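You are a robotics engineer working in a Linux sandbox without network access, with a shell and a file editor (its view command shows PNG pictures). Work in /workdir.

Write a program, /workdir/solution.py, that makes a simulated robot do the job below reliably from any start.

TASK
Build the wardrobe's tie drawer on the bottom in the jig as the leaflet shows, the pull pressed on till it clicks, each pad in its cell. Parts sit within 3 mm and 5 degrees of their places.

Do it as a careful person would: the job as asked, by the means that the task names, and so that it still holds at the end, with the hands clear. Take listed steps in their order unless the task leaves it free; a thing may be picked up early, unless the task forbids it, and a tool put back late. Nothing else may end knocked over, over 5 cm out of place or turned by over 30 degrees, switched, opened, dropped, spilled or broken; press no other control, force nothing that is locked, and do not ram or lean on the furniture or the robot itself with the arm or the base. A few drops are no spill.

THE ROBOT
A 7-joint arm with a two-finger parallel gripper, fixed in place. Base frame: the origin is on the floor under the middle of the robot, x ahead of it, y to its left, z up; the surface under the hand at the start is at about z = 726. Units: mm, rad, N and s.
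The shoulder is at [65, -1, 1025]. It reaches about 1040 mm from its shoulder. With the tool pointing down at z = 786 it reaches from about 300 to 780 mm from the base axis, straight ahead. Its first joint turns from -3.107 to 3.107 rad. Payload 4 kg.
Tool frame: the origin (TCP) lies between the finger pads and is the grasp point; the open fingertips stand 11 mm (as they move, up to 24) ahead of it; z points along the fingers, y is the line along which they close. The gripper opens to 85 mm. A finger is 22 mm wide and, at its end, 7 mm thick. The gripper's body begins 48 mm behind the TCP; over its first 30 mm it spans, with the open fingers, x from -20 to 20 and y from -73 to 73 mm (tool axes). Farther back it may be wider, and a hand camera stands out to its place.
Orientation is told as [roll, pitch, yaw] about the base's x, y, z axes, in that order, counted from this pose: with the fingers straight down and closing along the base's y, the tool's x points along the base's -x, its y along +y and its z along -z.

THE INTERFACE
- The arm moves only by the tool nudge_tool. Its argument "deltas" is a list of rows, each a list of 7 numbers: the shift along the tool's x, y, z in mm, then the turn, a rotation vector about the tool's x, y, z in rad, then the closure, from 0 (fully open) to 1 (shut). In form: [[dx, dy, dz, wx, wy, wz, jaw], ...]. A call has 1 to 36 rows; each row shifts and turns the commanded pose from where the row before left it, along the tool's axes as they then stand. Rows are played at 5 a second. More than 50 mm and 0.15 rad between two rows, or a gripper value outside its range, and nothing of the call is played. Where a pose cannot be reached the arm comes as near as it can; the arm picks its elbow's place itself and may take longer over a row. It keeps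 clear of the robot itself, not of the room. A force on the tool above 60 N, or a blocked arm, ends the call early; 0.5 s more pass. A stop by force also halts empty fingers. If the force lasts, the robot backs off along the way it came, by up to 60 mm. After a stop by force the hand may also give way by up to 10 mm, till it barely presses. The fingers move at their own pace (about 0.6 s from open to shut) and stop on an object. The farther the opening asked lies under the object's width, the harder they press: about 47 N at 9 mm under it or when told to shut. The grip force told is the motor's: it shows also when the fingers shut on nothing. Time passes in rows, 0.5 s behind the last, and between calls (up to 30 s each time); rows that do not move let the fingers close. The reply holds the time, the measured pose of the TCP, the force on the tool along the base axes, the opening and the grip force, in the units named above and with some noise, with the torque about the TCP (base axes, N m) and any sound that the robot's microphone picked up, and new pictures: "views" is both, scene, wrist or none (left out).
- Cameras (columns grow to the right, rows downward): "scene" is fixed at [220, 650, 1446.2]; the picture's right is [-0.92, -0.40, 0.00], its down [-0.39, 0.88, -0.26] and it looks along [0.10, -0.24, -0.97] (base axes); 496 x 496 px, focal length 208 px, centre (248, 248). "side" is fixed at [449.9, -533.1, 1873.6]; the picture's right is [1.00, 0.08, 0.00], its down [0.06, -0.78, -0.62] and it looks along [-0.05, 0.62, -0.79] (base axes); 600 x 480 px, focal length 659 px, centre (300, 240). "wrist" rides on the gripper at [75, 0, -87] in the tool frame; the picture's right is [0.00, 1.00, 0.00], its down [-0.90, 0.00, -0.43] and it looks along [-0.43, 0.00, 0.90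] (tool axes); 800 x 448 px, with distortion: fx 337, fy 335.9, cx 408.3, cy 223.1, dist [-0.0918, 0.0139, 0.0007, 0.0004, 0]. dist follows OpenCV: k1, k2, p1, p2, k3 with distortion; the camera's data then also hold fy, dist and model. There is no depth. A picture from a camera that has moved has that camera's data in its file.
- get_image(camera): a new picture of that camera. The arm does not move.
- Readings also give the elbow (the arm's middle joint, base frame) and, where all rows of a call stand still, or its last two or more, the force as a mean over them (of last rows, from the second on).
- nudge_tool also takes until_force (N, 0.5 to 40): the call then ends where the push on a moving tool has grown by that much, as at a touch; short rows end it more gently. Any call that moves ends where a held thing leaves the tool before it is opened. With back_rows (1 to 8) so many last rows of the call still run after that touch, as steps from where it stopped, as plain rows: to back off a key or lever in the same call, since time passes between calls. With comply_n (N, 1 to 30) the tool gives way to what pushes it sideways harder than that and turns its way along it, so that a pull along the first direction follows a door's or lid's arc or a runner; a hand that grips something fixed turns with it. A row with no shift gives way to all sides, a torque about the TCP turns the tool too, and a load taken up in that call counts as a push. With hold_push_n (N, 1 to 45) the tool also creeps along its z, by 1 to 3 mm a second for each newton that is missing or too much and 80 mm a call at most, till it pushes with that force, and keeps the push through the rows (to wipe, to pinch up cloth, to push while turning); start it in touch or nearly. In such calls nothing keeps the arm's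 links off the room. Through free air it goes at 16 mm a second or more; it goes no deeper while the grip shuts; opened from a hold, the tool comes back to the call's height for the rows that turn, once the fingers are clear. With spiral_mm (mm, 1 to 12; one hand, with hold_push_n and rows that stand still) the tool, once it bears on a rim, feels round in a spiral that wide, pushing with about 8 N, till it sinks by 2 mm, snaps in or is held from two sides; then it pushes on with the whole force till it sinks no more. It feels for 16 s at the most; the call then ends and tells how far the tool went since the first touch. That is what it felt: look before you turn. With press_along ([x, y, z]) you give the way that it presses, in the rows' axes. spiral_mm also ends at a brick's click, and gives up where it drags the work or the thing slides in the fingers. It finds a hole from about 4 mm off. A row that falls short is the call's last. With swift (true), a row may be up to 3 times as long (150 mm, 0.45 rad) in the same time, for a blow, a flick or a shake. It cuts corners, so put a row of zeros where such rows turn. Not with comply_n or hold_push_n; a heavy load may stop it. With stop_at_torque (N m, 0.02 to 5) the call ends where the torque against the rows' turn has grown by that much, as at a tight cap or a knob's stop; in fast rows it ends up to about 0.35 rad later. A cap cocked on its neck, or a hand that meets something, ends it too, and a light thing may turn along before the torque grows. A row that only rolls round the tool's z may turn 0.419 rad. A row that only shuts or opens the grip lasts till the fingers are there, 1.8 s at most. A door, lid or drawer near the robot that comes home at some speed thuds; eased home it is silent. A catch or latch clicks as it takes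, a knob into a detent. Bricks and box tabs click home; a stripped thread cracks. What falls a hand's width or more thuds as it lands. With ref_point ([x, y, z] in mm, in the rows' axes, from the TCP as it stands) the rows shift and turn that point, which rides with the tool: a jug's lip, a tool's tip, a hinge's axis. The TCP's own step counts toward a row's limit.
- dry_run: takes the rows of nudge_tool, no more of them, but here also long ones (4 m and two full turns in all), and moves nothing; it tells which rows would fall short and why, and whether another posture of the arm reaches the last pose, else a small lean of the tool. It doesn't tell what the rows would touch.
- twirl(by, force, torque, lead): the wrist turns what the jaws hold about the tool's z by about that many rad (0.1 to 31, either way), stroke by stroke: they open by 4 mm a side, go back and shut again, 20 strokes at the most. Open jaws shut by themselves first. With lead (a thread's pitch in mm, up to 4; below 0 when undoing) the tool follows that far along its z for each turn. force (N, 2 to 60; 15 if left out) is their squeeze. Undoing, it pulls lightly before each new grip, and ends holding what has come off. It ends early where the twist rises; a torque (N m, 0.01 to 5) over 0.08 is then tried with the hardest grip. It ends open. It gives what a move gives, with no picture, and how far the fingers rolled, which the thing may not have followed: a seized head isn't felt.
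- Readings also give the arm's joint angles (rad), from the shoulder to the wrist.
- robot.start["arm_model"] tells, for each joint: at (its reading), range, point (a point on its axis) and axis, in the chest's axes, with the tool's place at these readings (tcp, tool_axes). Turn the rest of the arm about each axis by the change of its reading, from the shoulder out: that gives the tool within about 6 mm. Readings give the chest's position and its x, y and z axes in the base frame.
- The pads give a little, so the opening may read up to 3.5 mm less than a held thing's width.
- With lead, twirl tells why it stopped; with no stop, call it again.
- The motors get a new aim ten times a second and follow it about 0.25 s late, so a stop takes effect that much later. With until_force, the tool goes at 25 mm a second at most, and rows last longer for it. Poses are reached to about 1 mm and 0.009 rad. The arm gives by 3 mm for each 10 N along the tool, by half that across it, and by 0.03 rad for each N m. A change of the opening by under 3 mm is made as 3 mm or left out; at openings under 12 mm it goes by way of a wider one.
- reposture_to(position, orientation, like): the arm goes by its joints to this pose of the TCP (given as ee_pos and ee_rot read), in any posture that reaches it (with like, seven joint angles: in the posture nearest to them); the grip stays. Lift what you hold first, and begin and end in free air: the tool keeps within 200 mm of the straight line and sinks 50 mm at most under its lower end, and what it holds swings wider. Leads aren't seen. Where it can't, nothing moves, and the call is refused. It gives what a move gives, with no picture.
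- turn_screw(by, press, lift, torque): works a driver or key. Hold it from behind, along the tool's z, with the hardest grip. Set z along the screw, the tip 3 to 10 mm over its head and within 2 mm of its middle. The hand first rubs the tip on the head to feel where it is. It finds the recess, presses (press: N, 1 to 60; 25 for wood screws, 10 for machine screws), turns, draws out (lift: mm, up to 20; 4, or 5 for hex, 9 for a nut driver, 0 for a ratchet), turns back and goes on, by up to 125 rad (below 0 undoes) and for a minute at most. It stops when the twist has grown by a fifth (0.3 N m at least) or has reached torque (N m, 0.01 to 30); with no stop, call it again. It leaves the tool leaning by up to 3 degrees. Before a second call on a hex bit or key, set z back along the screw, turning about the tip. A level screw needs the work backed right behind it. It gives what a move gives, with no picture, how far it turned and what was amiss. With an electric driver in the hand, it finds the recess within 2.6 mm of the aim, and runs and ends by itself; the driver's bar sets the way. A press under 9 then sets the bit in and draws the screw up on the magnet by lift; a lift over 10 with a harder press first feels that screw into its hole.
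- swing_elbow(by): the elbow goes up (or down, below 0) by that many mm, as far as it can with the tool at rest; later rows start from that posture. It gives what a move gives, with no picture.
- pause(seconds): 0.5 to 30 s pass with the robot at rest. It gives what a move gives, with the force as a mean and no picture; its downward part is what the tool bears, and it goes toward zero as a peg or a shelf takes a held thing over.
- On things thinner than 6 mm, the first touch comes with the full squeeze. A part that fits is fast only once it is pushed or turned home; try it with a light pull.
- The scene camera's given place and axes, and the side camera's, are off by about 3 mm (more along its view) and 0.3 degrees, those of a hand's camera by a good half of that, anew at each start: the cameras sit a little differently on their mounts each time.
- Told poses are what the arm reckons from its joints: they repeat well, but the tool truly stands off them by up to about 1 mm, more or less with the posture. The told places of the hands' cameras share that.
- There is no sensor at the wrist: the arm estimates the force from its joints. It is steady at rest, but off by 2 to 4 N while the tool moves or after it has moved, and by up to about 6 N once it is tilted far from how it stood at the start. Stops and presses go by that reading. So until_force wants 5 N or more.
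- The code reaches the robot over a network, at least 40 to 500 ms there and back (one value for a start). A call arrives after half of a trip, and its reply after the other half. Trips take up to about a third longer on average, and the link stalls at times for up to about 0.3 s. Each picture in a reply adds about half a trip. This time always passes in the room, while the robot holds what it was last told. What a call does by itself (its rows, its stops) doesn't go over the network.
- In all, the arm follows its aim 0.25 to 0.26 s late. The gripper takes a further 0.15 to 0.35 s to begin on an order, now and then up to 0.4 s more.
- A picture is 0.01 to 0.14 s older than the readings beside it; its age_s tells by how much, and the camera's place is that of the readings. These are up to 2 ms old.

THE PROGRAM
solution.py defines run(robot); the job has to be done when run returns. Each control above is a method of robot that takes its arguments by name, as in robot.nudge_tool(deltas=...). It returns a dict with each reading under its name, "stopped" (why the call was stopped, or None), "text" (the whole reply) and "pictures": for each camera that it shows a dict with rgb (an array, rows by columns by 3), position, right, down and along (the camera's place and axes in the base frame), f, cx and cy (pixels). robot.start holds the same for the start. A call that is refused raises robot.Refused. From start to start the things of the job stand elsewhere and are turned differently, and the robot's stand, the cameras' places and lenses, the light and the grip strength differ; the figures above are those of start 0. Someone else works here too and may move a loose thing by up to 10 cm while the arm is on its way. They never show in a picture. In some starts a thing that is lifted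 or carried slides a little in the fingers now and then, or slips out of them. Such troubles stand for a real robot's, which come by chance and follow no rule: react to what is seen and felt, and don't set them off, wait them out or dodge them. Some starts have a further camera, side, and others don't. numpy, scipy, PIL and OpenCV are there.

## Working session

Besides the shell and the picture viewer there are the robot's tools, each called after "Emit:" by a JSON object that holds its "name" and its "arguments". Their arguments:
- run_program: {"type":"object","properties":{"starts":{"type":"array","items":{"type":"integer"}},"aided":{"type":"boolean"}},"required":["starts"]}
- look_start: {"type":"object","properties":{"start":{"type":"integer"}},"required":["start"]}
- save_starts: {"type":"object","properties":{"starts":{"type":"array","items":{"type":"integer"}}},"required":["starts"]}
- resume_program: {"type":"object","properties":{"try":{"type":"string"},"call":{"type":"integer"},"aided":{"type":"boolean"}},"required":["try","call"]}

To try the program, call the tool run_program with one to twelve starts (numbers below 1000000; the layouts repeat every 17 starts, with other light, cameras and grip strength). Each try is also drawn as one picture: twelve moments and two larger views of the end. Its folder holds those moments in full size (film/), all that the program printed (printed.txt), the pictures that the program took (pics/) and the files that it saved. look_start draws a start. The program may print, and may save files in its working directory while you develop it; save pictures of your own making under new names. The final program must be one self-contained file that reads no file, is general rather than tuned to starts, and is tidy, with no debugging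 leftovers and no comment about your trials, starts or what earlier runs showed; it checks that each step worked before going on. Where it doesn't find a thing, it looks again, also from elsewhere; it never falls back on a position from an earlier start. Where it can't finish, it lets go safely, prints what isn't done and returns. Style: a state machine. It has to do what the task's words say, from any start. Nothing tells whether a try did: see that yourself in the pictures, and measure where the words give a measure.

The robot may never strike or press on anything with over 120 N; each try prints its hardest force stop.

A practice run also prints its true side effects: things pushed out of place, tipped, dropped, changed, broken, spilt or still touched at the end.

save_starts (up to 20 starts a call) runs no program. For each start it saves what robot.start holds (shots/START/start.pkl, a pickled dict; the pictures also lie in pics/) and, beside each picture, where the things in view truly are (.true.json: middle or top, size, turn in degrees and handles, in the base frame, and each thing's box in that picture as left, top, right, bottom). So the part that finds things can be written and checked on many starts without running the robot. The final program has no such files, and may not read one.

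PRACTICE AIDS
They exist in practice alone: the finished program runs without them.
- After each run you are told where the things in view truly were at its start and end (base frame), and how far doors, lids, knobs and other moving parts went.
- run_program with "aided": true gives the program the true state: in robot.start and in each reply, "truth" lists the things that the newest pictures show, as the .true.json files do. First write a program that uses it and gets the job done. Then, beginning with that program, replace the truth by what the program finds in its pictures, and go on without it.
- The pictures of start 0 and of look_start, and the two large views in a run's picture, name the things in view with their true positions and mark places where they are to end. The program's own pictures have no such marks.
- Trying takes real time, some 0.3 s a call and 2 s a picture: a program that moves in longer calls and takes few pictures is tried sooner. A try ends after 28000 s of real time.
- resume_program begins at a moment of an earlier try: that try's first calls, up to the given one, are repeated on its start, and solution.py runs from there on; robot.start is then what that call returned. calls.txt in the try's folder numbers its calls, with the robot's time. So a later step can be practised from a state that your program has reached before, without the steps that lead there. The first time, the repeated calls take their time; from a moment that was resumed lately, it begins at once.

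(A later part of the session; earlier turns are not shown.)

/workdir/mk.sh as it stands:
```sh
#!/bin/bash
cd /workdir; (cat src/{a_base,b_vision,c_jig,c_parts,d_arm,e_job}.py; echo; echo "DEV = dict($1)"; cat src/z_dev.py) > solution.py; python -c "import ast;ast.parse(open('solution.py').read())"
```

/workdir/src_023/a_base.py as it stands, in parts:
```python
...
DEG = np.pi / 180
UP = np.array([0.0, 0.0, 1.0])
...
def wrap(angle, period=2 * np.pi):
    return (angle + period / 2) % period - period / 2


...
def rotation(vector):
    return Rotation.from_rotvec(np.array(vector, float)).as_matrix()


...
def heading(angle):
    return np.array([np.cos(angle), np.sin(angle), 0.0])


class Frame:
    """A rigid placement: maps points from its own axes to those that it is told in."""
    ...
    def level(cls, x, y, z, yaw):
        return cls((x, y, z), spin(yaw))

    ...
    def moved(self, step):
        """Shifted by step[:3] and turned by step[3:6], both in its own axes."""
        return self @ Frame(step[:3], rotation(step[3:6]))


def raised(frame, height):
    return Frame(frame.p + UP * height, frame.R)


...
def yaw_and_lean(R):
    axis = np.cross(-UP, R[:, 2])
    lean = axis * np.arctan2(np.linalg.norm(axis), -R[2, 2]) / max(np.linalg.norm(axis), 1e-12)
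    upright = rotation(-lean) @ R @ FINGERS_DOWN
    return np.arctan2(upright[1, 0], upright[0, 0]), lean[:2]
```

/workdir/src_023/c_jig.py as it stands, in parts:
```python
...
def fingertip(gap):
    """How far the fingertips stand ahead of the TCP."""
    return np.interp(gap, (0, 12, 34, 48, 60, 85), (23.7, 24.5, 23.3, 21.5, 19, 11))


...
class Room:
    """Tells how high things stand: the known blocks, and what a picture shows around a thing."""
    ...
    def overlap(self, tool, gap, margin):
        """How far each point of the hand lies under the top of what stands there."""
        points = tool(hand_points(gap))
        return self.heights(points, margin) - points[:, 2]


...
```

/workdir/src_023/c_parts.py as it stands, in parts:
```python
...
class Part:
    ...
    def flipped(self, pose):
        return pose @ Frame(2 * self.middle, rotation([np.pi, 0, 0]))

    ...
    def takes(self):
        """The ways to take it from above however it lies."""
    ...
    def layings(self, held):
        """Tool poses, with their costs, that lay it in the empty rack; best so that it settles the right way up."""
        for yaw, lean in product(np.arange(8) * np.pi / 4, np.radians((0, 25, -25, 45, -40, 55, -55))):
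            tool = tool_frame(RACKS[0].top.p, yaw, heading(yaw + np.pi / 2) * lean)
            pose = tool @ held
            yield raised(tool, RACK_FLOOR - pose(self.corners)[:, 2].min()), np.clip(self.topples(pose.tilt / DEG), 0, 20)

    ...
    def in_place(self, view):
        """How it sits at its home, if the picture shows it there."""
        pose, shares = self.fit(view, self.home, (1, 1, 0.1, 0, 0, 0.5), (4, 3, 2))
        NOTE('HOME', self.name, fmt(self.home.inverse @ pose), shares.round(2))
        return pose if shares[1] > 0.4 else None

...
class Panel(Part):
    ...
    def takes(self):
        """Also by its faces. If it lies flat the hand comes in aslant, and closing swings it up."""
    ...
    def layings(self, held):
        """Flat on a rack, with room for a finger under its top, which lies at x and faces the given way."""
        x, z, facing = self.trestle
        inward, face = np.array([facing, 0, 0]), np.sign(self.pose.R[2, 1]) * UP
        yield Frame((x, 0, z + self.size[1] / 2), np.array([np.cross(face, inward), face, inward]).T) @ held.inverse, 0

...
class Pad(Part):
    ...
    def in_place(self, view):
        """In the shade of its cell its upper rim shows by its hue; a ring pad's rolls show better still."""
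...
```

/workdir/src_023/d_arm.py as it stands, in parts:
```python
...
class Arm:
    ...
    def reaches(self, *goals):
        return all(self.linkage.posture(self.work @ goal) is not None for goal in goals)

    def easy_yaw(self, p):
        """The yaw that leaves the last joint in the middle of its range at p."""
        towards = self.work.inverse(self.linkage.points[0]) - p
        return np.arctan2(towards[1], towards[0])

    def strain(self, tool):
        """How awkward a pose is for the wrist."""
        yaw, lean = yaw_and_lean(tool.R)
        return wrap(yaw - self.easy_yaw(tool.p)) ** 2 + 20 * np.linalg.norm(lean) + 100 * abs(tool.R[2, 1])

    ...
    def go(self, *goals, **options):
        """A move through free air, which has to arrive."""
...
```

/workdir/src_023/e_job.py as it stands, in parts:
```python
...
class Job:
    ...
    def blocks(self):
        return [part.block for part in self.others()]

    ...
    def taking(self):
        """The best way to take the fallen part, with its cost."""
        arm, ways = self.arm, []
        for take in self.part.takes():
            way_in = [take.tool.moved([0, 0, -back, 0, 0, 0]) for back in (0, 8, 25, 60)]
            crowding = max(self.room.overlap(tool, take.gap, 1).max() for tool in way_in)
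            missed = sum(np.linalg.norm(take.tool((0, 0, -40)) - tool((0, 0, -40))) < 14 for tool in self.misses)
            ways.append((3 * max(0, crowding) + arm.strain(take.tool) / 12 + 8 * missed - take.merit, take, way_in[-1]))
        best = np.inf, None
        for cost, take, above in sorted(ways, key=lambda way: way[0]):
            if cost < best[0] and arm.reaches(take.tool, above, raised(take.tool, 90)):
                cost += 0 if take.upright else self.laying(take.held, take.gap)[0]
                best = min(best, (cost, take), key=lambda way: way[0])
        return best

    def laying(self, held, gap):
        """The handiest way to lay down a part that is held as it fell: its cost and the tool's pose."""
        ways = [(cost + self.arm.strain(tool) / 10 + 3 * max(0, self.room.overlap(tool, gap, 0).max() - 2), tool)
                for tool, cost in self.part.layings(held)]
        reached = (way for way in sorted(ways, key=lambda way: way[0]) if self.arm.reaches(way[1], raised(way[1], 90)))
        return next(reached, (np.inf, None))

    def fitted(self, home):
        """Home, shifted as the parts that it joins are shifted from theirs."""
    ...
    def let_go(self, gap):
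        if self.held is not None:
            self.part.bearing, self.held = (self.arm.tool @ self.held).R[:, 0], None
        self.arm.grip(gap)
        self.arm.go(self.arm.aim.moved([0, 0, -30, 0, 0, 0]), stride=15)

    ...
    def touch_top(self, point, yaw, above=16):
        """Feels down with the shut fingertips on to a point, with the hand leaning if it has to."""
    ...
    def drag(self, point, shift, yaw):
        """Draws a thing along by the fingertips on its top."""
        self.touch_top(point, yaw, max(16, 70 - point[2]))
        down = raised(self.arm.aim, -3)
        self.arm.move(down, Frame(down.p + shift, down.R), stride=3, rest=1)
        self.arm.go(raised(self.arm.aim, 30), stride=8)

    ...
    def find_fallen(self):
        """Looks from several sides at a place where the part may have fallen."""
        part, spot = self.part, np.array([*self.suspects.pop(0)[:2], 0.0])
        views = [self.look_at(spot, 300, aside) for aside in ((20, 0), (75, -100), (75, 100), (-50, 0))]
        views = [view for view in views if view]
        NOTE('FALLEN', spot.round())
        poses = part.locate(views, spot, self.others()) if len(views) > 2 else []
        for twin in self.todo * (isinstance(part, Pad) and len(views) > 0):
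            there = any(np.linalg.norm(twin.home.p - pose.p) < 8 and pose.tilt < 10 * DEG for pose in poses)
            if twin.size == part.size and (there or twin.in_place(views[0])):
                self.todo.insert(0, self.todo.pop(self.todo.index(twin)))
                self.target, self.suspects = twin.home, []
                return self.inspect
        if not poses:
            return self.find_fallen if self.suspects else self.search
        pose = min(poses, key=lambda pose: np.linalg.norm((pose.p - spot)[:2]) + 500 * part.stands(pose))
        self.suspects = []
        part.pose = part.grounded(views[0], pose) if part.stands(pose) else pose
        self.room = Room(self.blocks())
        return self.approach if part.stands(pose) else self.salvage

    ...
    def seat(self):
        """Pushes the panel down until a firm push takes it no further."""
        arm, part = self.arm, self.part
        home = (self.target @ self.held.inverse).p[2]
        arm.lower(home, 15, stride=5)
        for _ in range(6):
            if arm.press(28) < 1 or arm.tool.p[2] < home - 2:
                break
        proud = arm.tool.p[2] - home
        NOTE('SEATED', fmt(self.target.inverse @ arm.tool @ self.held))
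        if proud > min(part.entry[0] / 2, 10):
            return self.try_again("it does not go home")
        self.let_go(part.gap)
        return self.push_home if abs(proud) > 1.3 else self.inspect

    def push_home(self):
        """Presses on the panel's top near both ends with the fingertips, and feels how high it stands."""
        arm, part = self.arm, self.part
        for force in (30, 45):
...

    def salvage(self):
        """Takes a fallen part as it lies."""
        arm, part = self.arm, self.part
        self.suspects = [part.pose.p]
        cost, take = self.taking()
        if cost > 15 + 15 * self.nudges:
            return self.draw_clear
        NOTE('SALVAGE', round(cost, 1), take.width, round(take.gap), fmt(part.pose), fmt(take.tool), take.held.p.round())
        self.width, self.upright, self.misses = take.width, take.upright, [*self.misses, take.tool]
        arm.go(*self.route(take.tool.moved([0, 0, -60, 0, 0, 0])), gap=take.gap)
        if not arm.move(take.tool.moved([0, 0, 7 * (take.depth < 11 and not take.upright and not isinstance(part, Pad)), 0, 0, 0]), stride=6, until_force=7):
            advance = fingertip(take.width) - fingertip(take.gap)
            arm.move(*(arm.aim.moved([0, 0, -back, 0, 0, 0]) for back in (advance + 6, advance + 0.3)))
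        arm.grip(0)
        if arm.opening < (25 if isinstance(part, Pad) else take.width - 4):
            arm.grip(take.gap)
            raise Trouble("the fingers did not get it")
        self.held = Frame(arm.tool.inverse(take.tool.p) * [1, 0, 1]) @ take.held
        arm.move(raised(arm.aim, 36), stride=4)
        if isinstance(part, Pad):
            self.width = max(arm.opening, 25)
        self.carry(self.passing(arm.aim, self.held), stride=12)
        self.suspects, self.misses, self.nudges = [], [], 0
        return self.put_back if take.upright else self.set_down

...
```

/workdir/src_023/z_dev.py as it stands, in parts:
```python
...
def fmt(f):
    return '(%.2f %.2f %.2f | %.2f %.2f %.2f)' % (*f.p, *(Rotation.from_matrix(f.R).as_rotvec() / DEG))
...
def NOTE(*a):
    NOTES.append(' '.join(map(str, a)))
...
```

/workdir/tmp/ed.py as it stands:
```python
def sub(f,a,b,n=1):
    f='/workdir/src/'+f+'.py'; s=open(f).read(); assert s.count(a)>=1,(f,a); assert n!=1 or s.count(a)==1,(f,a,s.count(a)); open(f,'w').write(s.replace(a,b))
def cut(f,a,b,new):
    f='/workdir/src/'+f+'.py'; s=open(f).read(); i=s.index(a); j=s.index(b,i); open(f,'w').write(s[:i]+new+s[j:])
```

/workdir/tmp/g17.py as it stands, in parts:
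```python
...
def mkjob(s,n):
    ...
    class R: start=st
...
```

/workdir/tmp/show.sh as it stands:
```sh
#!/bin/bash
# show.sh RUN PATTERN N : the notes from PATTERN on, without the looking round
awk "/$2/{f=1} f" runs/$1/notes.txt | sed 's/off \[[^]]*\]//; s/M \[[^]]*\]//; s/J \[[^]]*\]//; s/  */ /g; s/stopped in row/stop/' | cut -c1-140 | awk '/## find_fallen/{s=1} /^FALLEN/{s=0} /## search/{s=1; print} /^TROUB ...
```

View /workdir/tmp/m.png

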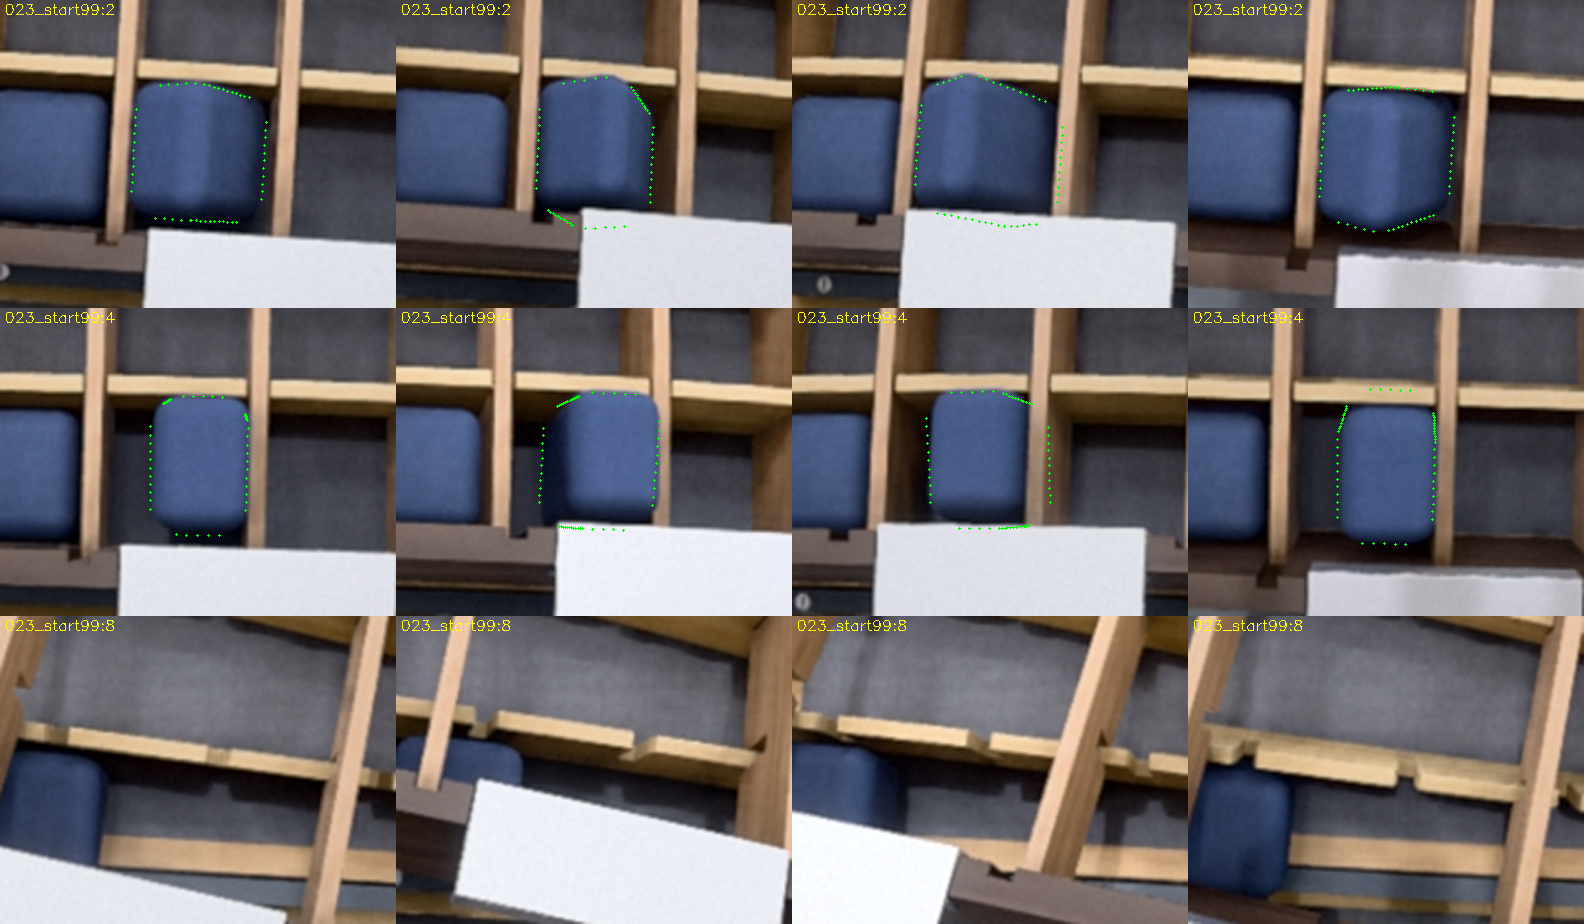

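```bash
cd /workdir && tmp/show.sh 023_start98 "FORCED right watch" 24; grep -h "^HOME.*\(cushion\|pad\)" runs/02[0-3]_*/notes.txt | grep -v "\[0. 0.\]" | python -c "
import sys,re,numpy as np
L=[(l.split()[1:4],[float(x) for x in re.findall(r'-?\d+\.\d*',l)]) for l in sys.stdin]
print(len(L))"; grep -h "^HOME.*\(cushion\|pad\)" runs/023_*/notes.txt | sed 's/HOME//; s/|.*)//' | awk '{print}' | sort -k6 -n | cut -c1-70 | paste - - | head -50; cat tmp/g9.py
```

```text
FORCED right watch cushion 14 19
 t=830.2 [ 28.7 -61.1 122.2] yaw -90.1 [0.1 0.2] F [-1. -0. 2.] op 0.0 33.4 forced: the held thing left the tool
TROUBLE the hand was stopped on its way (forced: the held thing left the tool)
## recover right watch cushion
 t=831.4 [ 28.7 -61.1 122.2] yaw -90.1 [0.1 0.2] F [-1. -0. 2.] op 0.0 33.6 
DROP (28.66 -60.80 119.13 | 0.11 -0.00 -0.10)
 t=832.9 [ 28.8 -61.1 121.1] yaw -90.1 [0.1 0.2] F [-1. -1. 1.] op 6.0 0.0 
 t=834.2 [ 29. -61.3 152.1] yaw -90.0 [0.2 0.2] F [-1. 1. 0.] op 6.0 0.0 
FALLEN [ 29. -61. 0.]
located (42.86 -63.67 36.11 | 40.79 43.08 81.26) [0.76 0.88]
located (-16.11 -62.27 20.97 | 97.74 98.14 45.96) [0.55 0.87]
candidate 0.82 (42.86 -63.67 36.11 | 40.79 43.08 81.26)
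HOME right watch cushion (-0.78 -0.55 8.27 | -0.00 -0.00 0.01) [1. 0.63]
## inspect right watch cushion
 t=849.4 [ 28.2 -79.9 111.6] yaw -94.4 [15.1 -1.1] F [-1. -1. 0.] op 85.3 0.0 
 view 90
HOME right watch cushion (-1.47 -0.65 8.21 | 0.00 0.00 -0.04) [1. 0.58]
SITS [-1.76 -1.99 0.01] 0.3
## nudge_pad right watch cushion
 t=854.3 [ 23.5 -67.9 93. ] yaw 180.0 [-0.2 0.2] F [-1. 0. 0.] op 0.0 32.8 
 t=856.6 [ 23. -68.4 75.3] yaw 180.0 [-0.2 0.2] F [-1. 0. 1.] op 0.0 33.0 {'until_force': 6} stop 7: the force on the tool changed by as muc
 t=858.5 [ 24.2 -67.9 75.3] yaw -179.9 [-0.4 0.5] F [-4. -4. 10.] op 0.0 32.7 
 t=860.3 [ 25.6 -66.3 102.7] yaw 180.0 [-0.2 0.3] F [-1. 0. 0.] op 0.0 33.0 
## inspect right watch cushion
98
 far ring pad (0.94 -0.52 -3.06  [0.65 1.  ]	 near ring pad (0.51 -1.12 -2.84  [0.85 0.52]
 far ring pad (0.03 -0.99 -2.74  [0.85 0.67]	 far ring pad (-0.08 -0.04 -2.46  [0.75 0.96]
 near ring pad (1.16 3.00 -2.12  [0.81 0.5 ]	 near ring pad (0.21 -0.63 -2.00  [0.96 0.5 ]
 left watch cushion (-0.93 -1.02 -1.97  [1. 1.]	 right watch cushion (-1.49 0.04 -1.91  [0.66 1.  ]
 far ring pad (-0.04 0.50 -1.48  [0.77 1.  ]	 near ring pad (0.37 -0.26 -1.23  [0.77 0.5 ]
 right watch cushion (-2.52 -0.20 -1.15  [0.53 1.  ]	 right watch cushion (-0.90 -0.23 -1.12  [1.   0.95]
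 left watch cushion (0.49 1.10 -0.05  [1.  0.5]	 middle watch cushion (-0.09 0.88 0.25  [1.   0.63]
 right watch cushion (0.39 -0.66 0.33  [0.89 1.  ]	 middle watch cushion (-0.43 -0.30 0.50  [1. 1.]
 near ring pad (0.31 -0.83 0.78  [0.35 0.83]	 left watch cushion (-1.79 1.92 0.84  [1.  0.5]
 middle watch cushion (-0.44 -0.20 0.85  [1. 1.]	 near ring pad (-0.16 0.26 0.88  [0.33 1.  ]
 left watch cushion (-0.48 0.41 0.94  [1.  0.5]	 left watch cushion (0.41 0.22 0.94  [0.95 1.  ]
 middle watch cushion (0.45 1.66 0.96  [1. 1.]	 near ring pad (-0.31 0.29 1.26  [0.5  0.94]
 middle watch cushion (-1.32 1.37 1.32  [0.63 1.  ]	 middle watch cushion (-0.63 0.27 1.47  [1. 1.]
 left watch cushion (0.75 -0.36 1.58  [1. 1.]	 far ring pad (0.38 -0.72 1.71  [0.48 1.  ]
 left watch cushion (0.06 0.27 1.71  [1. 1.]	 middle watch cushion (-0.99 1.06 1.81  [0.66 1.  ]
 right watch cushion (0.46 -0.59 1.95  [1. 1.]	 middle watch cushion (0.90 -0.43 2.05  [1. 1.]
 right watch cushion (1.03 0.53 2.21  [1. 1.]	 left watch cushion (-0.99 1.57 2.26  [0.97 0.95]
 left watch cushion (1.03 0.11 2.32  [0.55 0.97]	 right watch cushion (0.78 -0.00 2.56  [1. 1.]
 left watch cushion (-0.07 1.02 3.01  [0.68 1.  ]	 left watch cushion (0.94 -2.73 3.19  [1. 1.]
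 right watch cushion (-0.53 0.58 3.24  [1. 1.]	 middle watch cushion (-0.74 0.34 3.44  [0.66 1.  ]
 near ring pad (1.53 -2.05 4.25  [0.46 1.  ]	 near ring pad (-0.66 -2.13 5.75  [0.44 1.  ]
 far ring pad (1.47 -2.41 6.47  [0.54 1.  ]	 right watch cushion (-1.47 -0.65 8.21  [1.   0.58]
 right watch cushion (-0.78 -0.55 8.27  [1.   0.63]	 right watch cushion (-1.04 -0.43 8.51  [1.   0.58]
 right watch cushion (-1.24 -0.29 8.56  [1.   0.58]	 far ring pad (-1.99 3.25 8.80  [0.31 1.  ]
 right watch cushion (-1.31 -0.18 8.82  [1.   0.58]	 middle watch cushion (2.22 0.20 12.05  [0.84 0.53]
 middle watch cushion (-0.80 0.88 12.10  [0.87 0.58]	 middle watch cushion (-0.25 0.48 13.15  [1.   0.58]
 middle watch cushion (0.16 1.54 20.13  [1.   0.97]	
exec(open("tmp/g4.py").read().split("\nif __name__")[0])
D=[d for d in D if (d['run'],d['k'])!=('016_start41',14)]
Z=[]
def NOTE(*a):
    if a[0]=='HOME': Z.append([float(x) for x in a[2][1:].split()[:3]]+list(a[3]))
report(lambda p,v:p.in_place(v),2.2)
n=sum(not d['p'].ribbed for d in D); A=np.array(Z)
for z in (A[:n],A[n:]): print(np.percentile(z,[0,5,50,95,100],axis=0).round(2))
for sh in ((0,0,-12),(0,0,-20),(0,0,-34),(10,0,0),(0,10,0),(0,-10,0),(0,16,0),(8,8,-15),(58.5,0,0),(0,62,0)):
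    c=[0,0]; m=[0,0]
    for d in D[::3]:
        p=copy(d['p']); s=d['sight']; p.home=Frame(p.home.p+sh,p.home.R); c[p.ribbed]+=p.in_place(d['v']) is not None; m[p.ribbed]+=1
    print(sh,c,m)
```

```bash
cd /workdir && tmp/show.sh 023_start92 "FORCED pull" 400 | grep -v "^ t=\|view" | head -70; cat tmp/g15.py
```

```text
FORCED pull 2 15
TROUBLE the hand was stopped on its way (forced: the held thing left the tool)
## recover pull
DROP (-100.69 127.18 95.84 | 0.00 0.27 51.93)
FALLEN [-101. 127. 0.]
candidate 2.15 (-100.82 168.17 -11.64 | 0.53 -0.91 59.76)
ribs [20.2 1.5 18.7 4.9]
## salvage pull
SALVAGE 10.0 34 50 (-100.72 168.34 -22.64 | -155.63 -89.42 -1.37) (-100.77 168.25 1.66 | 156.07 89.67 0.00) [ 0. 0. 24.]
## set_down pull
FALLEN [-280. -0. 0.]
candidate 2.17 (-281.14 1.11 -3.29 | 2.47 -1.02 135.16)
ribs [ 2. 21.5 6.4 3.4]
## salvage pull
SALVAGE 10.0 34 50 (-281.43 1.39 -14.29 | -67.88 -164.61 -1.24) (-281.29 1.25 10.01 | 68.62 166.41 0.00) [ 0. 0. 24.]
## set_down pull
FALLEN [-280. -0. 0.]
candidate 2.22 (-278.04 -1.69 -5.35 | 1.47 -0.60 135.38)
ribs [ 2.3 24.5 7.7 4.8]
## salvage pull
SALVAGE 10.0 34 50 (-278.21 -1.52 -16.35 | -67.88 -165.46 -0.74) (-278.12 -1.60 7.95 | 68.32 166.53 0.00) [ 0. 0. 24.]
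## set_down pull
FALLEN [-280. -0. 0.]
candidate 2.14 (-282.87 2.96 -5.07 | -0.19 0.08 134.49)
ribs [ 2.5 22.4 9.6 3.5]
## salvage pull
SALVAGE 10.0 34 50 (-282.85 2.94 -16.07 | 69.56 165.85 -0.10) (-282.86 2.95 8.23 | 69.62 165.99 0.00) [-0. 0. 24.]
## set_down pull
FALLEN [-279. -1. 0.]
candidate 2.12 (-276.10 -4.05 -4.32 | 0.36 -0.15 134.92)
ribs [ 4.2 24.4 8.3 8.5]
## salvage pull
SALVAGE 10.0 34 50 (-276.15 -4.00 -15.32 | -68.89 -165.99 -0.19) (-276.13 -4.02 8.98 | 69.00 166.25 0.00) [ 0. 0. 24.]
## set_down pull
FALLEN [-280. 0. 0.]
candidate 2.18 (-284.94 4.46 -5.32 | 0.12 -0.05 135.23)
ribs [ 4.4 22.9 7.8 5.3]
## salvage pull
SALVAGE 10.0 34 50 (-284.95 4.47 -16.32 | -68.51 -166.35 -0.06) (-284.94 4.46 7.98 | 68.55 166.44 0.00) [ 0. 0. 24.]
TROUBLE the fingers did not get it
## recover pull
FALLEN [-285. 4. 0.]
candidate 2.11 (-245.83 -12.24 -5.19 | 0.09 -0.04 127.00)
ribs [30.4 19.9 12.4 34.7]
## salvage pull
SALVAGE 10.0 34 50 (-245.84 -12.23 -16.19 | -80.29 -161.02 -0.06) (-245.84 -12.23 8.11 | 80.32 161.09 0.00) [ 0. 0. 24.]
## set_down pull
FALLEN [-280. 0. 0.]
candidate 2.15 (-284.38 4.45 -6.85 | -0.99 0.41 134.96)
ribs [ 4.6 22.4 9.1 4.3]
## salvage pull
SALVAGE 10.0 34 50 (-284.26 4.34 -17.85 | 68.63 165.56 -0.50) (-284.32 4.40 6.45 | 68.93 166.28 0.00) [-0. 0. 24.]
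## set_down pull
FALLEN [-280. 0. 0.]
candidate 2.15 (-276.72 -4.01 -1.31 | -0.99 0.41 134.87)
ribs [ 4.6 25.6 7.4 10.5]
## salvage pull
SALVAGE 10.0 34 50 (-276.60 -4.12 -12.31 | 68.76 165.51 -0.50) (-276.66 -4.07 11.99 | 69.06 166.22 0.00) [-0. 0. 24.]
## set_down pull
## finish pull
exec(open('tmp/f4.py').read().split("if __name__=='__main__':\n  ims")[0])
ims=[]
for a in sys.argv[1:]:
    d,k=a.split(':'); N=open(f'runs/{d}/notes.txt').read().split('\n'); F=[i for i,l in enumerate(N) if l.startswith('FALLEN')]; f0=[i for i,l in enumerate(N) if l.startswith('FORCED pull') or l.startswith('DROP') and 'pull' in ''.join(N[i-3:i])][0]
    vs,part,spot,others=case('runs/'+d,int(k)+sum(i<f0 for i in F)); VERB[0]=1; print(a,part.name,end=''); P=part.locate(vs,spot,others); VERB[0]=0
    T=[t for t in vs[0].truth if 'pull' in t['name']]
    print('   truth',[(vs[0].work.inverse(t['centre']).round().tolist(),round(t['yaw']-vs[0].work.yaw/DEG),t.get('tilt')) for t in T])
    row=[]
    for v in vs:
        c=v.pixels(v.camera.inverse(v.work.inverse(T[0]['centre']) if T else spot)).astype(int); c=np.clip(c,(90,70),(710,378))
        row.append(draw(v,[P[0](edges(rectangle(45,17,0),ANY,4)[:,:3])] if P else [],(c[0]-90,c[1]-70,c[0]+90,c[1]+70),2.2,a))
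    ims+=row+[row[0]*0]*(4-len(row))
sheet(ims,4)
```

```bash
cd /workdir && tmp/show.sh 023_start92 "## set_down pull" 8; python tmp/g15.py 023_start92:0 023_start92:1 023_start91:0 023_start101:0 | cut -c1-200;  tmp/show.sh 023_start95 "## set_down pull" 8; grep -l "ribs.*[12][0-9]\." runs/023*/notes.txt
```

```text
## set_down pull
 t=443.4 [-279.5 -0.5 33.6] yaw -45.2 [ 0.2 -0. ] F [ 0. -1. -1.] op 34.0 39.6 
 t=445.6 [-279.8 -0.5 8.1] yaw -45.2 [0.1 0.1] F [ 0. -1. 1.] op 34.0 39.8 {'until_force': 7} stop 7: the force on the tool changed by as mu
 t=446.8 [-279.8 -0.5 8. ] yaw -45.2 [0.1 0.1] F [ 0. -1. 1.] op 50.0 0.1 
 t=447.8 [-279.4 -0.4 37.9] yaw -45.2 [0.1 0.1] F [ 0. -1. -1.] op 50.0 0.1 
FALLEN [-280. -0. 0.]
candidate 2.17 (-281.14 1.11 -3.29 | 2.47 -1.02 135.16)
ribs [ 2. 21.5 6.4 3.4]
023_start92:0 pull      candidate 2.14 (-100.86 168.10 -11.64 | 0.44 -0.77 59.88)
      ribs [19.9  1.5 18.7  5. ]
   truth [([-100.0, 170.0, -16.0], 60, 180)]
023_start92:1 pull      candidate 2.08 (-282.56 2.69 -7.97 | -0.96 0.40 134.90)
      ribs [ 2.1 23.2  7.9  4.2]
   truth [([-281.0, 0.0, -10.0], 135, 180)]
023_start91:0 pull   truth [([152.0, 55.0, 23.0], -48, 54)]
023_start101:0 pull      candidate 1.44 (-133.43 213.15 36.47 | -34.76 -9.31 -12.34)
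      ribs [ 8.6  9.   9.3 20.8]
   truth [([-145.0, 223.0, -17.0], -7, 180)]
## set_down pull
 t=500.9 [-280. 1.1 33.3] yaw -44.8 [0.2 0.2] F [1. 0. 0.] op 33.8 48.3 
 t=502.9 [-280.4 0.7 8.4] yaw -44.8 [0.2 0.2] F [-1. -0. 3.] op 33.8 48.7 {'until_force': 7} stop 7: the force on the tool changed by as muc
 t=504.1 [-280.4 0.6 8.3] yaw -44.8 [0.2 0.2] F [-1. -0. 2.] op 50.0 0.1 
 t=505.1 [-279.8 0.9 38.4] yaw -44.8 [0.2 0.2] F [ 0. 0. -1.] op 50.0 0.0 
FALLEN [-280. 0. 0.]
candidate 2.36 (-284.73 5.06 -3.33 | 0.06 0.15 -44.87)
ribs [1. 1. 0.8 0.9]
runs/023_start101/notes.txt
runs/023_start92/notes.txt
```

View /workdir/tmp/m.png

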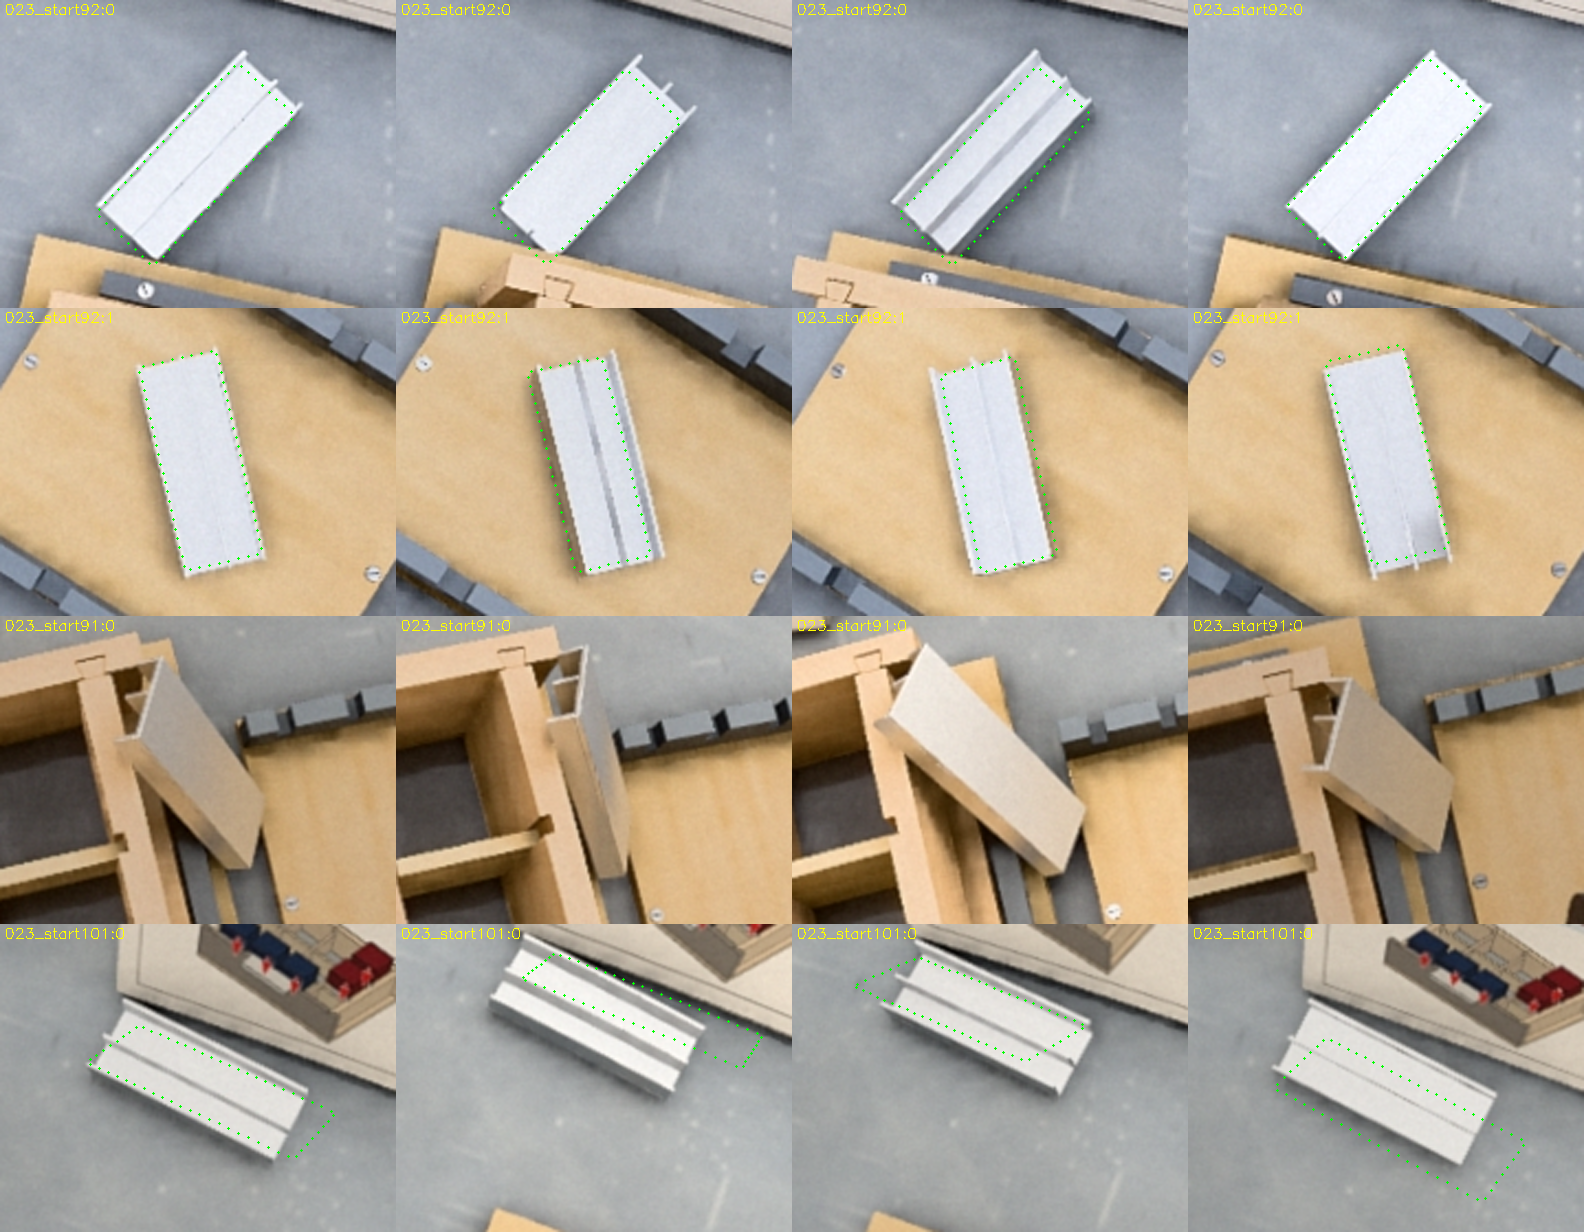

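```bash
cd /workdir && cat tmp/g17.py; cat mkres.py
```

```text
import pickle,sys,json,glob,time
exec(open('solution.py').read()); np.set_printoptions(suppress=True)
def mkjob(s,n):
    st=pickle.load(open(f'shots/{s}/start.pkl','rb')); T=[]
    for f in glob.glob(f'shots/{s}/pics/*.true.json'):
        for t in json.load(open(f))['things']:
            if not any(t['centre']==u['centre'] for u in T): T.append(t)
    b=[t for t in T if t['name']=='long divider']; J=Frame.level(*np.mean([t['centre'][:2] for t in b],0),741,(b[0]['yaw']-90)*DEG).moved([-210,0,0,0,0,0])
    class R: start=st
    job=Job(R); job.arm.work_in(J); job.built,job.todo=job.todo[:n],job.todo[n:]
    for p in job.built: p.pose=p.home
    return job
if __name__=='__main__':
  for s in range(17):
    job=mkjob(s,9); p=job.part; out=''; t=time.time()
    for x,y,z,yaw in ((-280,0,-5,90),(-280,0,-5,0),(-280,0,-5,45),(-43,173,-10,79),(250,0,-5,100),(0,0,47,20)):
        p.pose=p.flipped(Frame.level(x,y,z,yaw*DEG)); job.room=Room(job.blocks()); c,k=job.taking()
        if k is None: out+=' | none'; continue
        c2,tool=job.laying(k.held,k.gap); q=tool@k.held
        out+=' | %4.0f t%3.0f y%4.0f'%(c,q.tilt/DEG,yaw_and_lean(tool.R)[0]/DEG)
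    print(s,out,'%.1fs'%(time.time()-t))
# usage: mkres.py TRY N "extra dev options" : builds solution.py to resume just before part N; prints the call number
import sys,pickle,re,subprocess,numpy as np
t,n=sys.argv[1],int(sys.argv[2]); M=pickle.load(open(f'runs/{t}/views.pkl','rb'))[-1]
st=M.get('start') or pickle.load(open(f"shots/{t.split('start')[1]}/start.pkl",'rb'))
L=open(f'runs/{t}/notes.txt').read().split('\n'); i=[k for k,l in enumerate(L) if l.startswith('## next_part')][n]
clock=float(re.search(r't=([\d.]+)',[l for l in L[:i] if l.startswith('  t=')][-1]).group(1))
C=[l.split() for l in open(f'runs/{t}/calls.txt') if l[0].isdigit()]; call=min(C,key=lambda c:abs(float(c[1])-clock))
R=dict(n=n,work=[a.tolist() for a in M['work']],eye=[a.tolist() for a in M['eye']],start={k:st[k] for k in('arm_model','chest position','chest axes')})
subprocess.run(['./mk.sh',f'resume={R!r}, {sys.argv[3]}']); print(t,clock,call)
```

```bash
cd /workdir && ./mk.sh "" && cat > tmp/h1.py <<'E'
exec(open('tmp/g17.py').read().split("if __name__")[0])
job=mkjob(7,9); p=job.part; arm=job.arm
for pose in (p.flipped(Frame.level(-281,0,-5,135*DEG)), Frame((-281.43,1.39,-14.29),rotation(np.radians([-67.88,-164.61,-1.24]))),Frame((-100.72,168.34,-22.64),rotation(np.radians([-155.63,-89.42,-1.37])))):
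    p.pose=pose; job.room=Room(job.blocks()); print(fmt(pose), job.taking()[0])
    out=[]
    for take in p.takes():
        way_in = [take.tool.moved([0, 0, -back, 0, 0, 0]) for back in (0, 8, 25, 60)]
        cr = max(job.room.overlap(tool, take.gap, 1).max() for tool in way_in)
        lean=np.linalg.norm(yaw_and_lean(take.tool.R)[1])/DEG
        if lean>40 and cr<6:
            c,tool=job.laying(take.held,take.gap)
            out.append((round(3*max(0,cr)+arm.strain(take.tool)/12-take.merit+c,1),round(cr,1),round(take.depth),take.held.p.round().tolist(),arm.reaches(take.tool,way_in[-1],raised(take.tool,90)),round(c,1),tool and round((tool@take.held).tilt/DEG)))
    for o in sorted(out)[:8]: print('   ',o)
E
python tmp/h1.py
```

```text
(-281.00 0.00 -16.00 | 68.88 166.30 0.00) 10.009290833653063
    (np.float64(2.2), np.float64(-0.8), 5, [4.0, 0.0, 30.0], False, np.float64(5.7), 75)
    (np.float64(2.3), np.float64(-0.8), 5, [-4.0, 0.0, 30.0], False, np.float64(5.9), 75)
    (np.float64(3.0), np.float64(-0.8), 5, [-4.0, 0.0, 30.0], False, np.float64(5.9), 75)
    (np.float64(3.5), np.float64(1.8), 9, [4.0, 0.0, 26.0], False, np.float64(5.7), 75)
    (np.float64(3.7), np.float64(1.8), 9, [-4.0, 0.0, 26.0], False, np.float64(5.9), 75)
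    (np.float64(3.8), np.float64(-0.8), 5, [-12.0, -0.0, 50.0], False, np.float64(5.7), 75)
    (np.float64(3.8), np.float64(-0.8), 5, [20.0, 0.0, 11.0], False, np.float64(5.7), 75)
    (np.float64(4.0), np.float64(-0.8), 5, [-20.0, 0.0, 11.0], False, np.float64(5.9), 75)
(-281.43 1.39 -14.29 | -67.88 -164.61 -1.24) 10.002338233273473
    (np.float64(-1.9), np.float64(-0.2), 9, [4.0, 0.0, 27.0], False, np.float64(5.6), 73)
    (np.float64(-1.1), np.float64(-0.2), 9, [-4.0, 0.0, 27.0], False, np.float64(5.7), 73)
    (np.float64(-0.7), np.float64(0.3), 9, [-4.0, 0.0, 26.0], False, np.float64(6.0), 77)
    (np.float64(-0.3), np.float64(-1.1), 9, [-11.0, 0.0, 46.0], False, np.float64(5.6), 73)
    (np.float64(0.1), np.float64(-0.6), 9, [-21.0, 0.0, 8.0], False, np.float64(6.0), 77)
    (np.float64(0.2), np.float64(1.5), 13, [-11.0, 0.0, 42.0], False, np.float64(5.6), 73)
    (np.float64(0.6), np.float64(-1.1), 9, [11.0, 0.0, 46.0], False, np.float64(5.7), 73)
    (np.float64(1.0), np.float64(1.5), 13, [11.0, 0.0, 42.0], False, np.float64(5.7), 73)
(-100.72 168.34 -22.64 | -155.63 -89.42 -1.37) 10.049249732547013
```

```bash
cd /workdir && sed -i 's/((-280,0,-5,90),(-280,0,-5,0),(-280,0,-5,45),(-43,173,-10,79),(250,0,-5,100),(0,0,47,20))/((-280,0,-5,90),(-280,0,-5,0),(-280,0,-5,45),(-280,0,-5,135))/' tmp/g17.py && python tmp/g17.py
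```

```text
0  |    2 t 75 y-135 |    2 t 75 y-135 |    2 t 75 y -90 |   10 t180 y -45 21.4s
1  |    4 t 75 y-135 |    2 t 75 y-135 |    2 t 75 y  -0 |   10 t180 y -45 24.1s
2  |    2 t 75 y-135 |    2 t 75 y-135 |    2 t 75 y -90 |   10 t180 y -45 24.5s
3  |    3 t 75 y  -0 |    2 t 75 y-135 |    2 t 75 y  -0 |   10 t180 y -45 24.3s
4  |    3 t 75 y -90 |    2 t 75 y-135 |    2 t 75 y -90 |   10 t180 y -45 24.4s
5  |    3 t 75 y  -0 |    2 t 75 y-135 |    2 t 75 y  -0 |   10 t180 y -45 25.7s
6  |    3 t 75 y  -0 |    2 t 75 y-135 |    2 t 75 y-135 |   10 t180 y -45 24.5s
7  |    2 t 75 y-135 |    2 t 75 y-135 |    2 t 75 y -90 |   10 t180 y -45 24.4s
8  |    3 t 75 y-135 |    2 t 75 y-135 |    2 t 75 y  -0 |   10 t180 y -45 24.9s
9  |    2 t 75 y-135 |    2 t 75 y-135 |    2 t 75 y -90 |   10 t180 y -45 24.3s
10  |    3 t 75 y-135 |    5 t 75 y-135 |    3 t 75 y-135 |   10 t180 y -45 22.4s
11  |    2 t 75 y-135 |    2 t 75 y-135 |    2 t 75 y -90 |   10 t180 y -45 19.2s
12  |    3 t 75 y-135 |    5 t 75 y-135 |    3 t 75 y-135 |   10 t180 y -45 15.0s
13  |    3 t 75 y  -0 |    2 t 75 y  -0 |    2 t 75 y  -0 |   10 t180 y -45 23.2s
14  |    3 t 75 y  -0 |    2 t 75 y-135 |    2 t 75 y-135 |   10 t180 y -45 23.1s
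15  |    2 t 75 y  45 |    2 t 75 y  45 |    2 t 75 y -90 |   10 t180 y -45 22.0s
16  |    2 t 75 y  45 |    2 t 75 y  45 |    2 t 75 y -90 |   10 t180 y -45 21.7s
```

```bash
cd /workdir && cat > tmp/e1.py <<'E'
exec(open('tmp/ed.py').read())
sub('e_job','''            crowding = max(self.room.overlap(tool, take.gap, 1).max() for tool in way_in)
''','''            stations = [(tool, take.gap) for tool in way_in] + [(take.tool, take.width)]
            crowding = max(self.room.overlap(tool, gap, 1).max() for tool, gap in stations)
''')
sub('e_job','''        """The handiest way to lay down a part that is held as it fell: its cost and the tool's pose."""
        ways = [(cost + self.arm.strain(tool) / 10 + 3 * max(0, self.room.overlap(tool, gap, 0).max() - 2), tool)
                for tool, cost in self.part.layings(held)]
''','''        """The handiest way to lay down a part that is held as it fell: its cost and the tool's pose.
        It is best laid crosswise to the arm, which can then lean to either of its ends."""
        ways = []
        for tool, cost in self.part.layings(held):
            cost += 3 * max(0, self.room.overlap(tool, gap, 0).max() - 2) + self.arm.strain(tool) / 10
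            ways.append((cost + 2 * abs(heading(self.arm.easy_yaw(tool.p)) @ (tool @ held).R[:, 0]), tool))
''')
cut('e_job','''        for twin in self.todo * (isinstance''','''        if not poses:''','''        for twin in self.todo * (isinstance(part, Pad) and len(views) > 0):
            sunk = [pose for pose in poses if np.linalg.norm(pose(part.middle) - twin.home(part.middle)) < 17]
            if twin.size == part.size and (sunk or twin.in_place(views[0])):
                self.todo.insert(0, self.todo.pop(self.todo.index(twin)))
                self.target, twin.pose, self.suspects = twin.home, [*sunk, twin.home][0], []
                return self.level_pad
''')
sub('e_job','''        self.let_go(part.gap)
        return self.find_fallen if self.suspects else self.approach
''','''        self.let_go(part.gap)
        if self.suspects:
            return self.find_fallen
        self.suspects = [part.pose.p]
        return self.approach
''')
sub('e_job','''    def salvage(self):
''','''    def level_pad(self):
        """Feels the top of a pad that fell into a cell. If it stands proud it is rolled flat."""
        arm, part, pose = self.arm, self.part, self.part.pose
        top = np.array([*pose(part.middle)[:2], part.home.p[2]])
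        easy = arm.easy_yaw(top)
        yaw = easy + wrap(-easy, np.pi)
        self.touch_top(top, yaw, 36)
        proud = arm.tool.p[2] - fingertip(0) - top[2]
        NOTE('LEVEL', round(proud, 1), fmt(pose))
        arm.go(raised(arm.aim, 30), stride=8)
        if abs(proud) < 4:
            return self.inspect
        self.suspects, self.troubles = [top], self.troubles + 1
        if proud > 0:
            facing = heading(np.arctan2(pose.R[1, 2], pose.R[0, 2]))
            way = facing * np.copysign(1, facing @ (part.home.p - top) - 8 * np.cos(pose.tilt))
            self.drag(top + proud * UP - 7 * way, 25 * way, yaw)
        return self.find_fallen

    def salvage(self):
''')
E
python tmp/e1.py && ./mk.sh "" && python tmp/g17.py 2>&1 | head -3; cat mock.py | head -60
```

```text
0  |    4 t 75 y-135 |    4 t 75 y-135 |    5 t 75 y-135 |   10 t180 y-135 19.9s
1  |    6 t 75 y-135 |    4 t 75 y-135 |    5 t 75 y-135 |   11 t180 y-135 25.0s
2  |    4 t 75 y-135 |    4 t 75 y-135 |    5 t 75 y-135 |   11 t180 y-135 22.7s
import pickle,sys,json,glob,time
src=open('solution.py').read(); exec(src)
np.set_printoptions(suppress=True)
def mock(s):
    st=pickle.load(open(f'shots/{s}/start.pkl','rb')); K=Linkage(st)
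    T=[]
    for f in glob.glob(f'shots/{s}/pics/*.true.json'):
        for t in json.load(open(f))['things']:
            if not any(t['centre']==u['centre'] for u in T): T.append(t)
    b=[t for t in T if t['name']=='long divider']; J=Frame.level(*np.mean([t['centre'][:2] for t in b],0),741,(b[0]['yaw']-90)*DEG).moved([-210,0,0,0,0,0])
    loose=[(t['name'],J.inverse@Frame.level(*t['centre'][:2],t['foot_top_z'][1],t['yaw']*DEG)) for t in T]
    class R:
        start=st; Refused=KeyError; t=0; short=0; n=0
        pose=Frame(st['ee_pos'],Rotation.from_euler('xyz',st['ee_rot']).as_matrix()@FINGERS_DOWN); op=85
        def rep(r,force=0):
            d=dict(st); d.update(ee_pos=r.pose.p,ee_rot=Rotation.from_matrix(r.pose.R@FINGERS_DOWN).as_euler('xyz'),opening=r.op,grasp_force=force,text='',heard='snap',clock=r.t); return d
        def nudge_tool(r,deltas,views,**k):
            bad=0
            for d in deltas:
                assert np.linalg.norm(d[:3])<50 and np.linalg.norm(d[3:6])<.15
                r.pose=r.pose.moved(np.array(d[:6]))
                if any(d[:6]) and r.t>3 and K.posture(r.pose) is None: bad+=1
            if bad: print('   short',bad,job.todo and job.part.name,[n for n in NOTES if n.startswith('##')][-1].split()[1],(J.inverse@r.pose).p.round())
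            r.t+=len(deltas)*.2+.8; r.op=85*(1-deltas[-1][6]); f=0; r.n+=views!='none'
            if job.todo and r.op<job.part.size[1]: r.op=job.part.size[1]; f=30
            return r.rep(f)
        def reposture_to(r,position,orientation,like):
            r.pose=Frame(position,Rotation.from_euler('xyz',orientation).as_matrix()@FINGERS_DOWN); r.t+=5; return r.rep()
    g=globals(); g['find_jig']=lambda v:J; g['calibrate']=lambda V,e:(Frame(),e,1)
    def mine(p): return [(i,f) for i,(n,f) in enumerate(loose) if n.split()[-1] in p.name and np.isfinite(ground(f.p))]
    def search(p,v): return [f for i,f in mine(p) if v.shows(v.camera.inverse(f.p))]
    def measure(p,v,q):
        for i,f in mine(p):
            if np.linalg.norm(f.p[:2]-q.p[:2])<8:
                if v.camera.p[2]<190: loose.pop(i)
                return q
    for C in (Panel,Pull,Pad): C.search=search; C.measure=measure; C.follow=lambda p,v,q:q; C.in_place=lambda p,v:p.home; C.fit=lambda p,v,q,*a:(q,np.ones(2))
    Arm.press=lambda a,f:0
    Room0=g.setdefault('Room0',Room); g['leaflet_height']=lambda y:BENCH+0*y; g['Room']=lambda b,v=None,t=None:Room0(b)
    r=R(); job=Job(r); JOB[:]=[job]; job.run(); print(s,'time',round(r.t),'pics',r.n)
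for s in map(int,sys.argv[1:]): mock(s)
```

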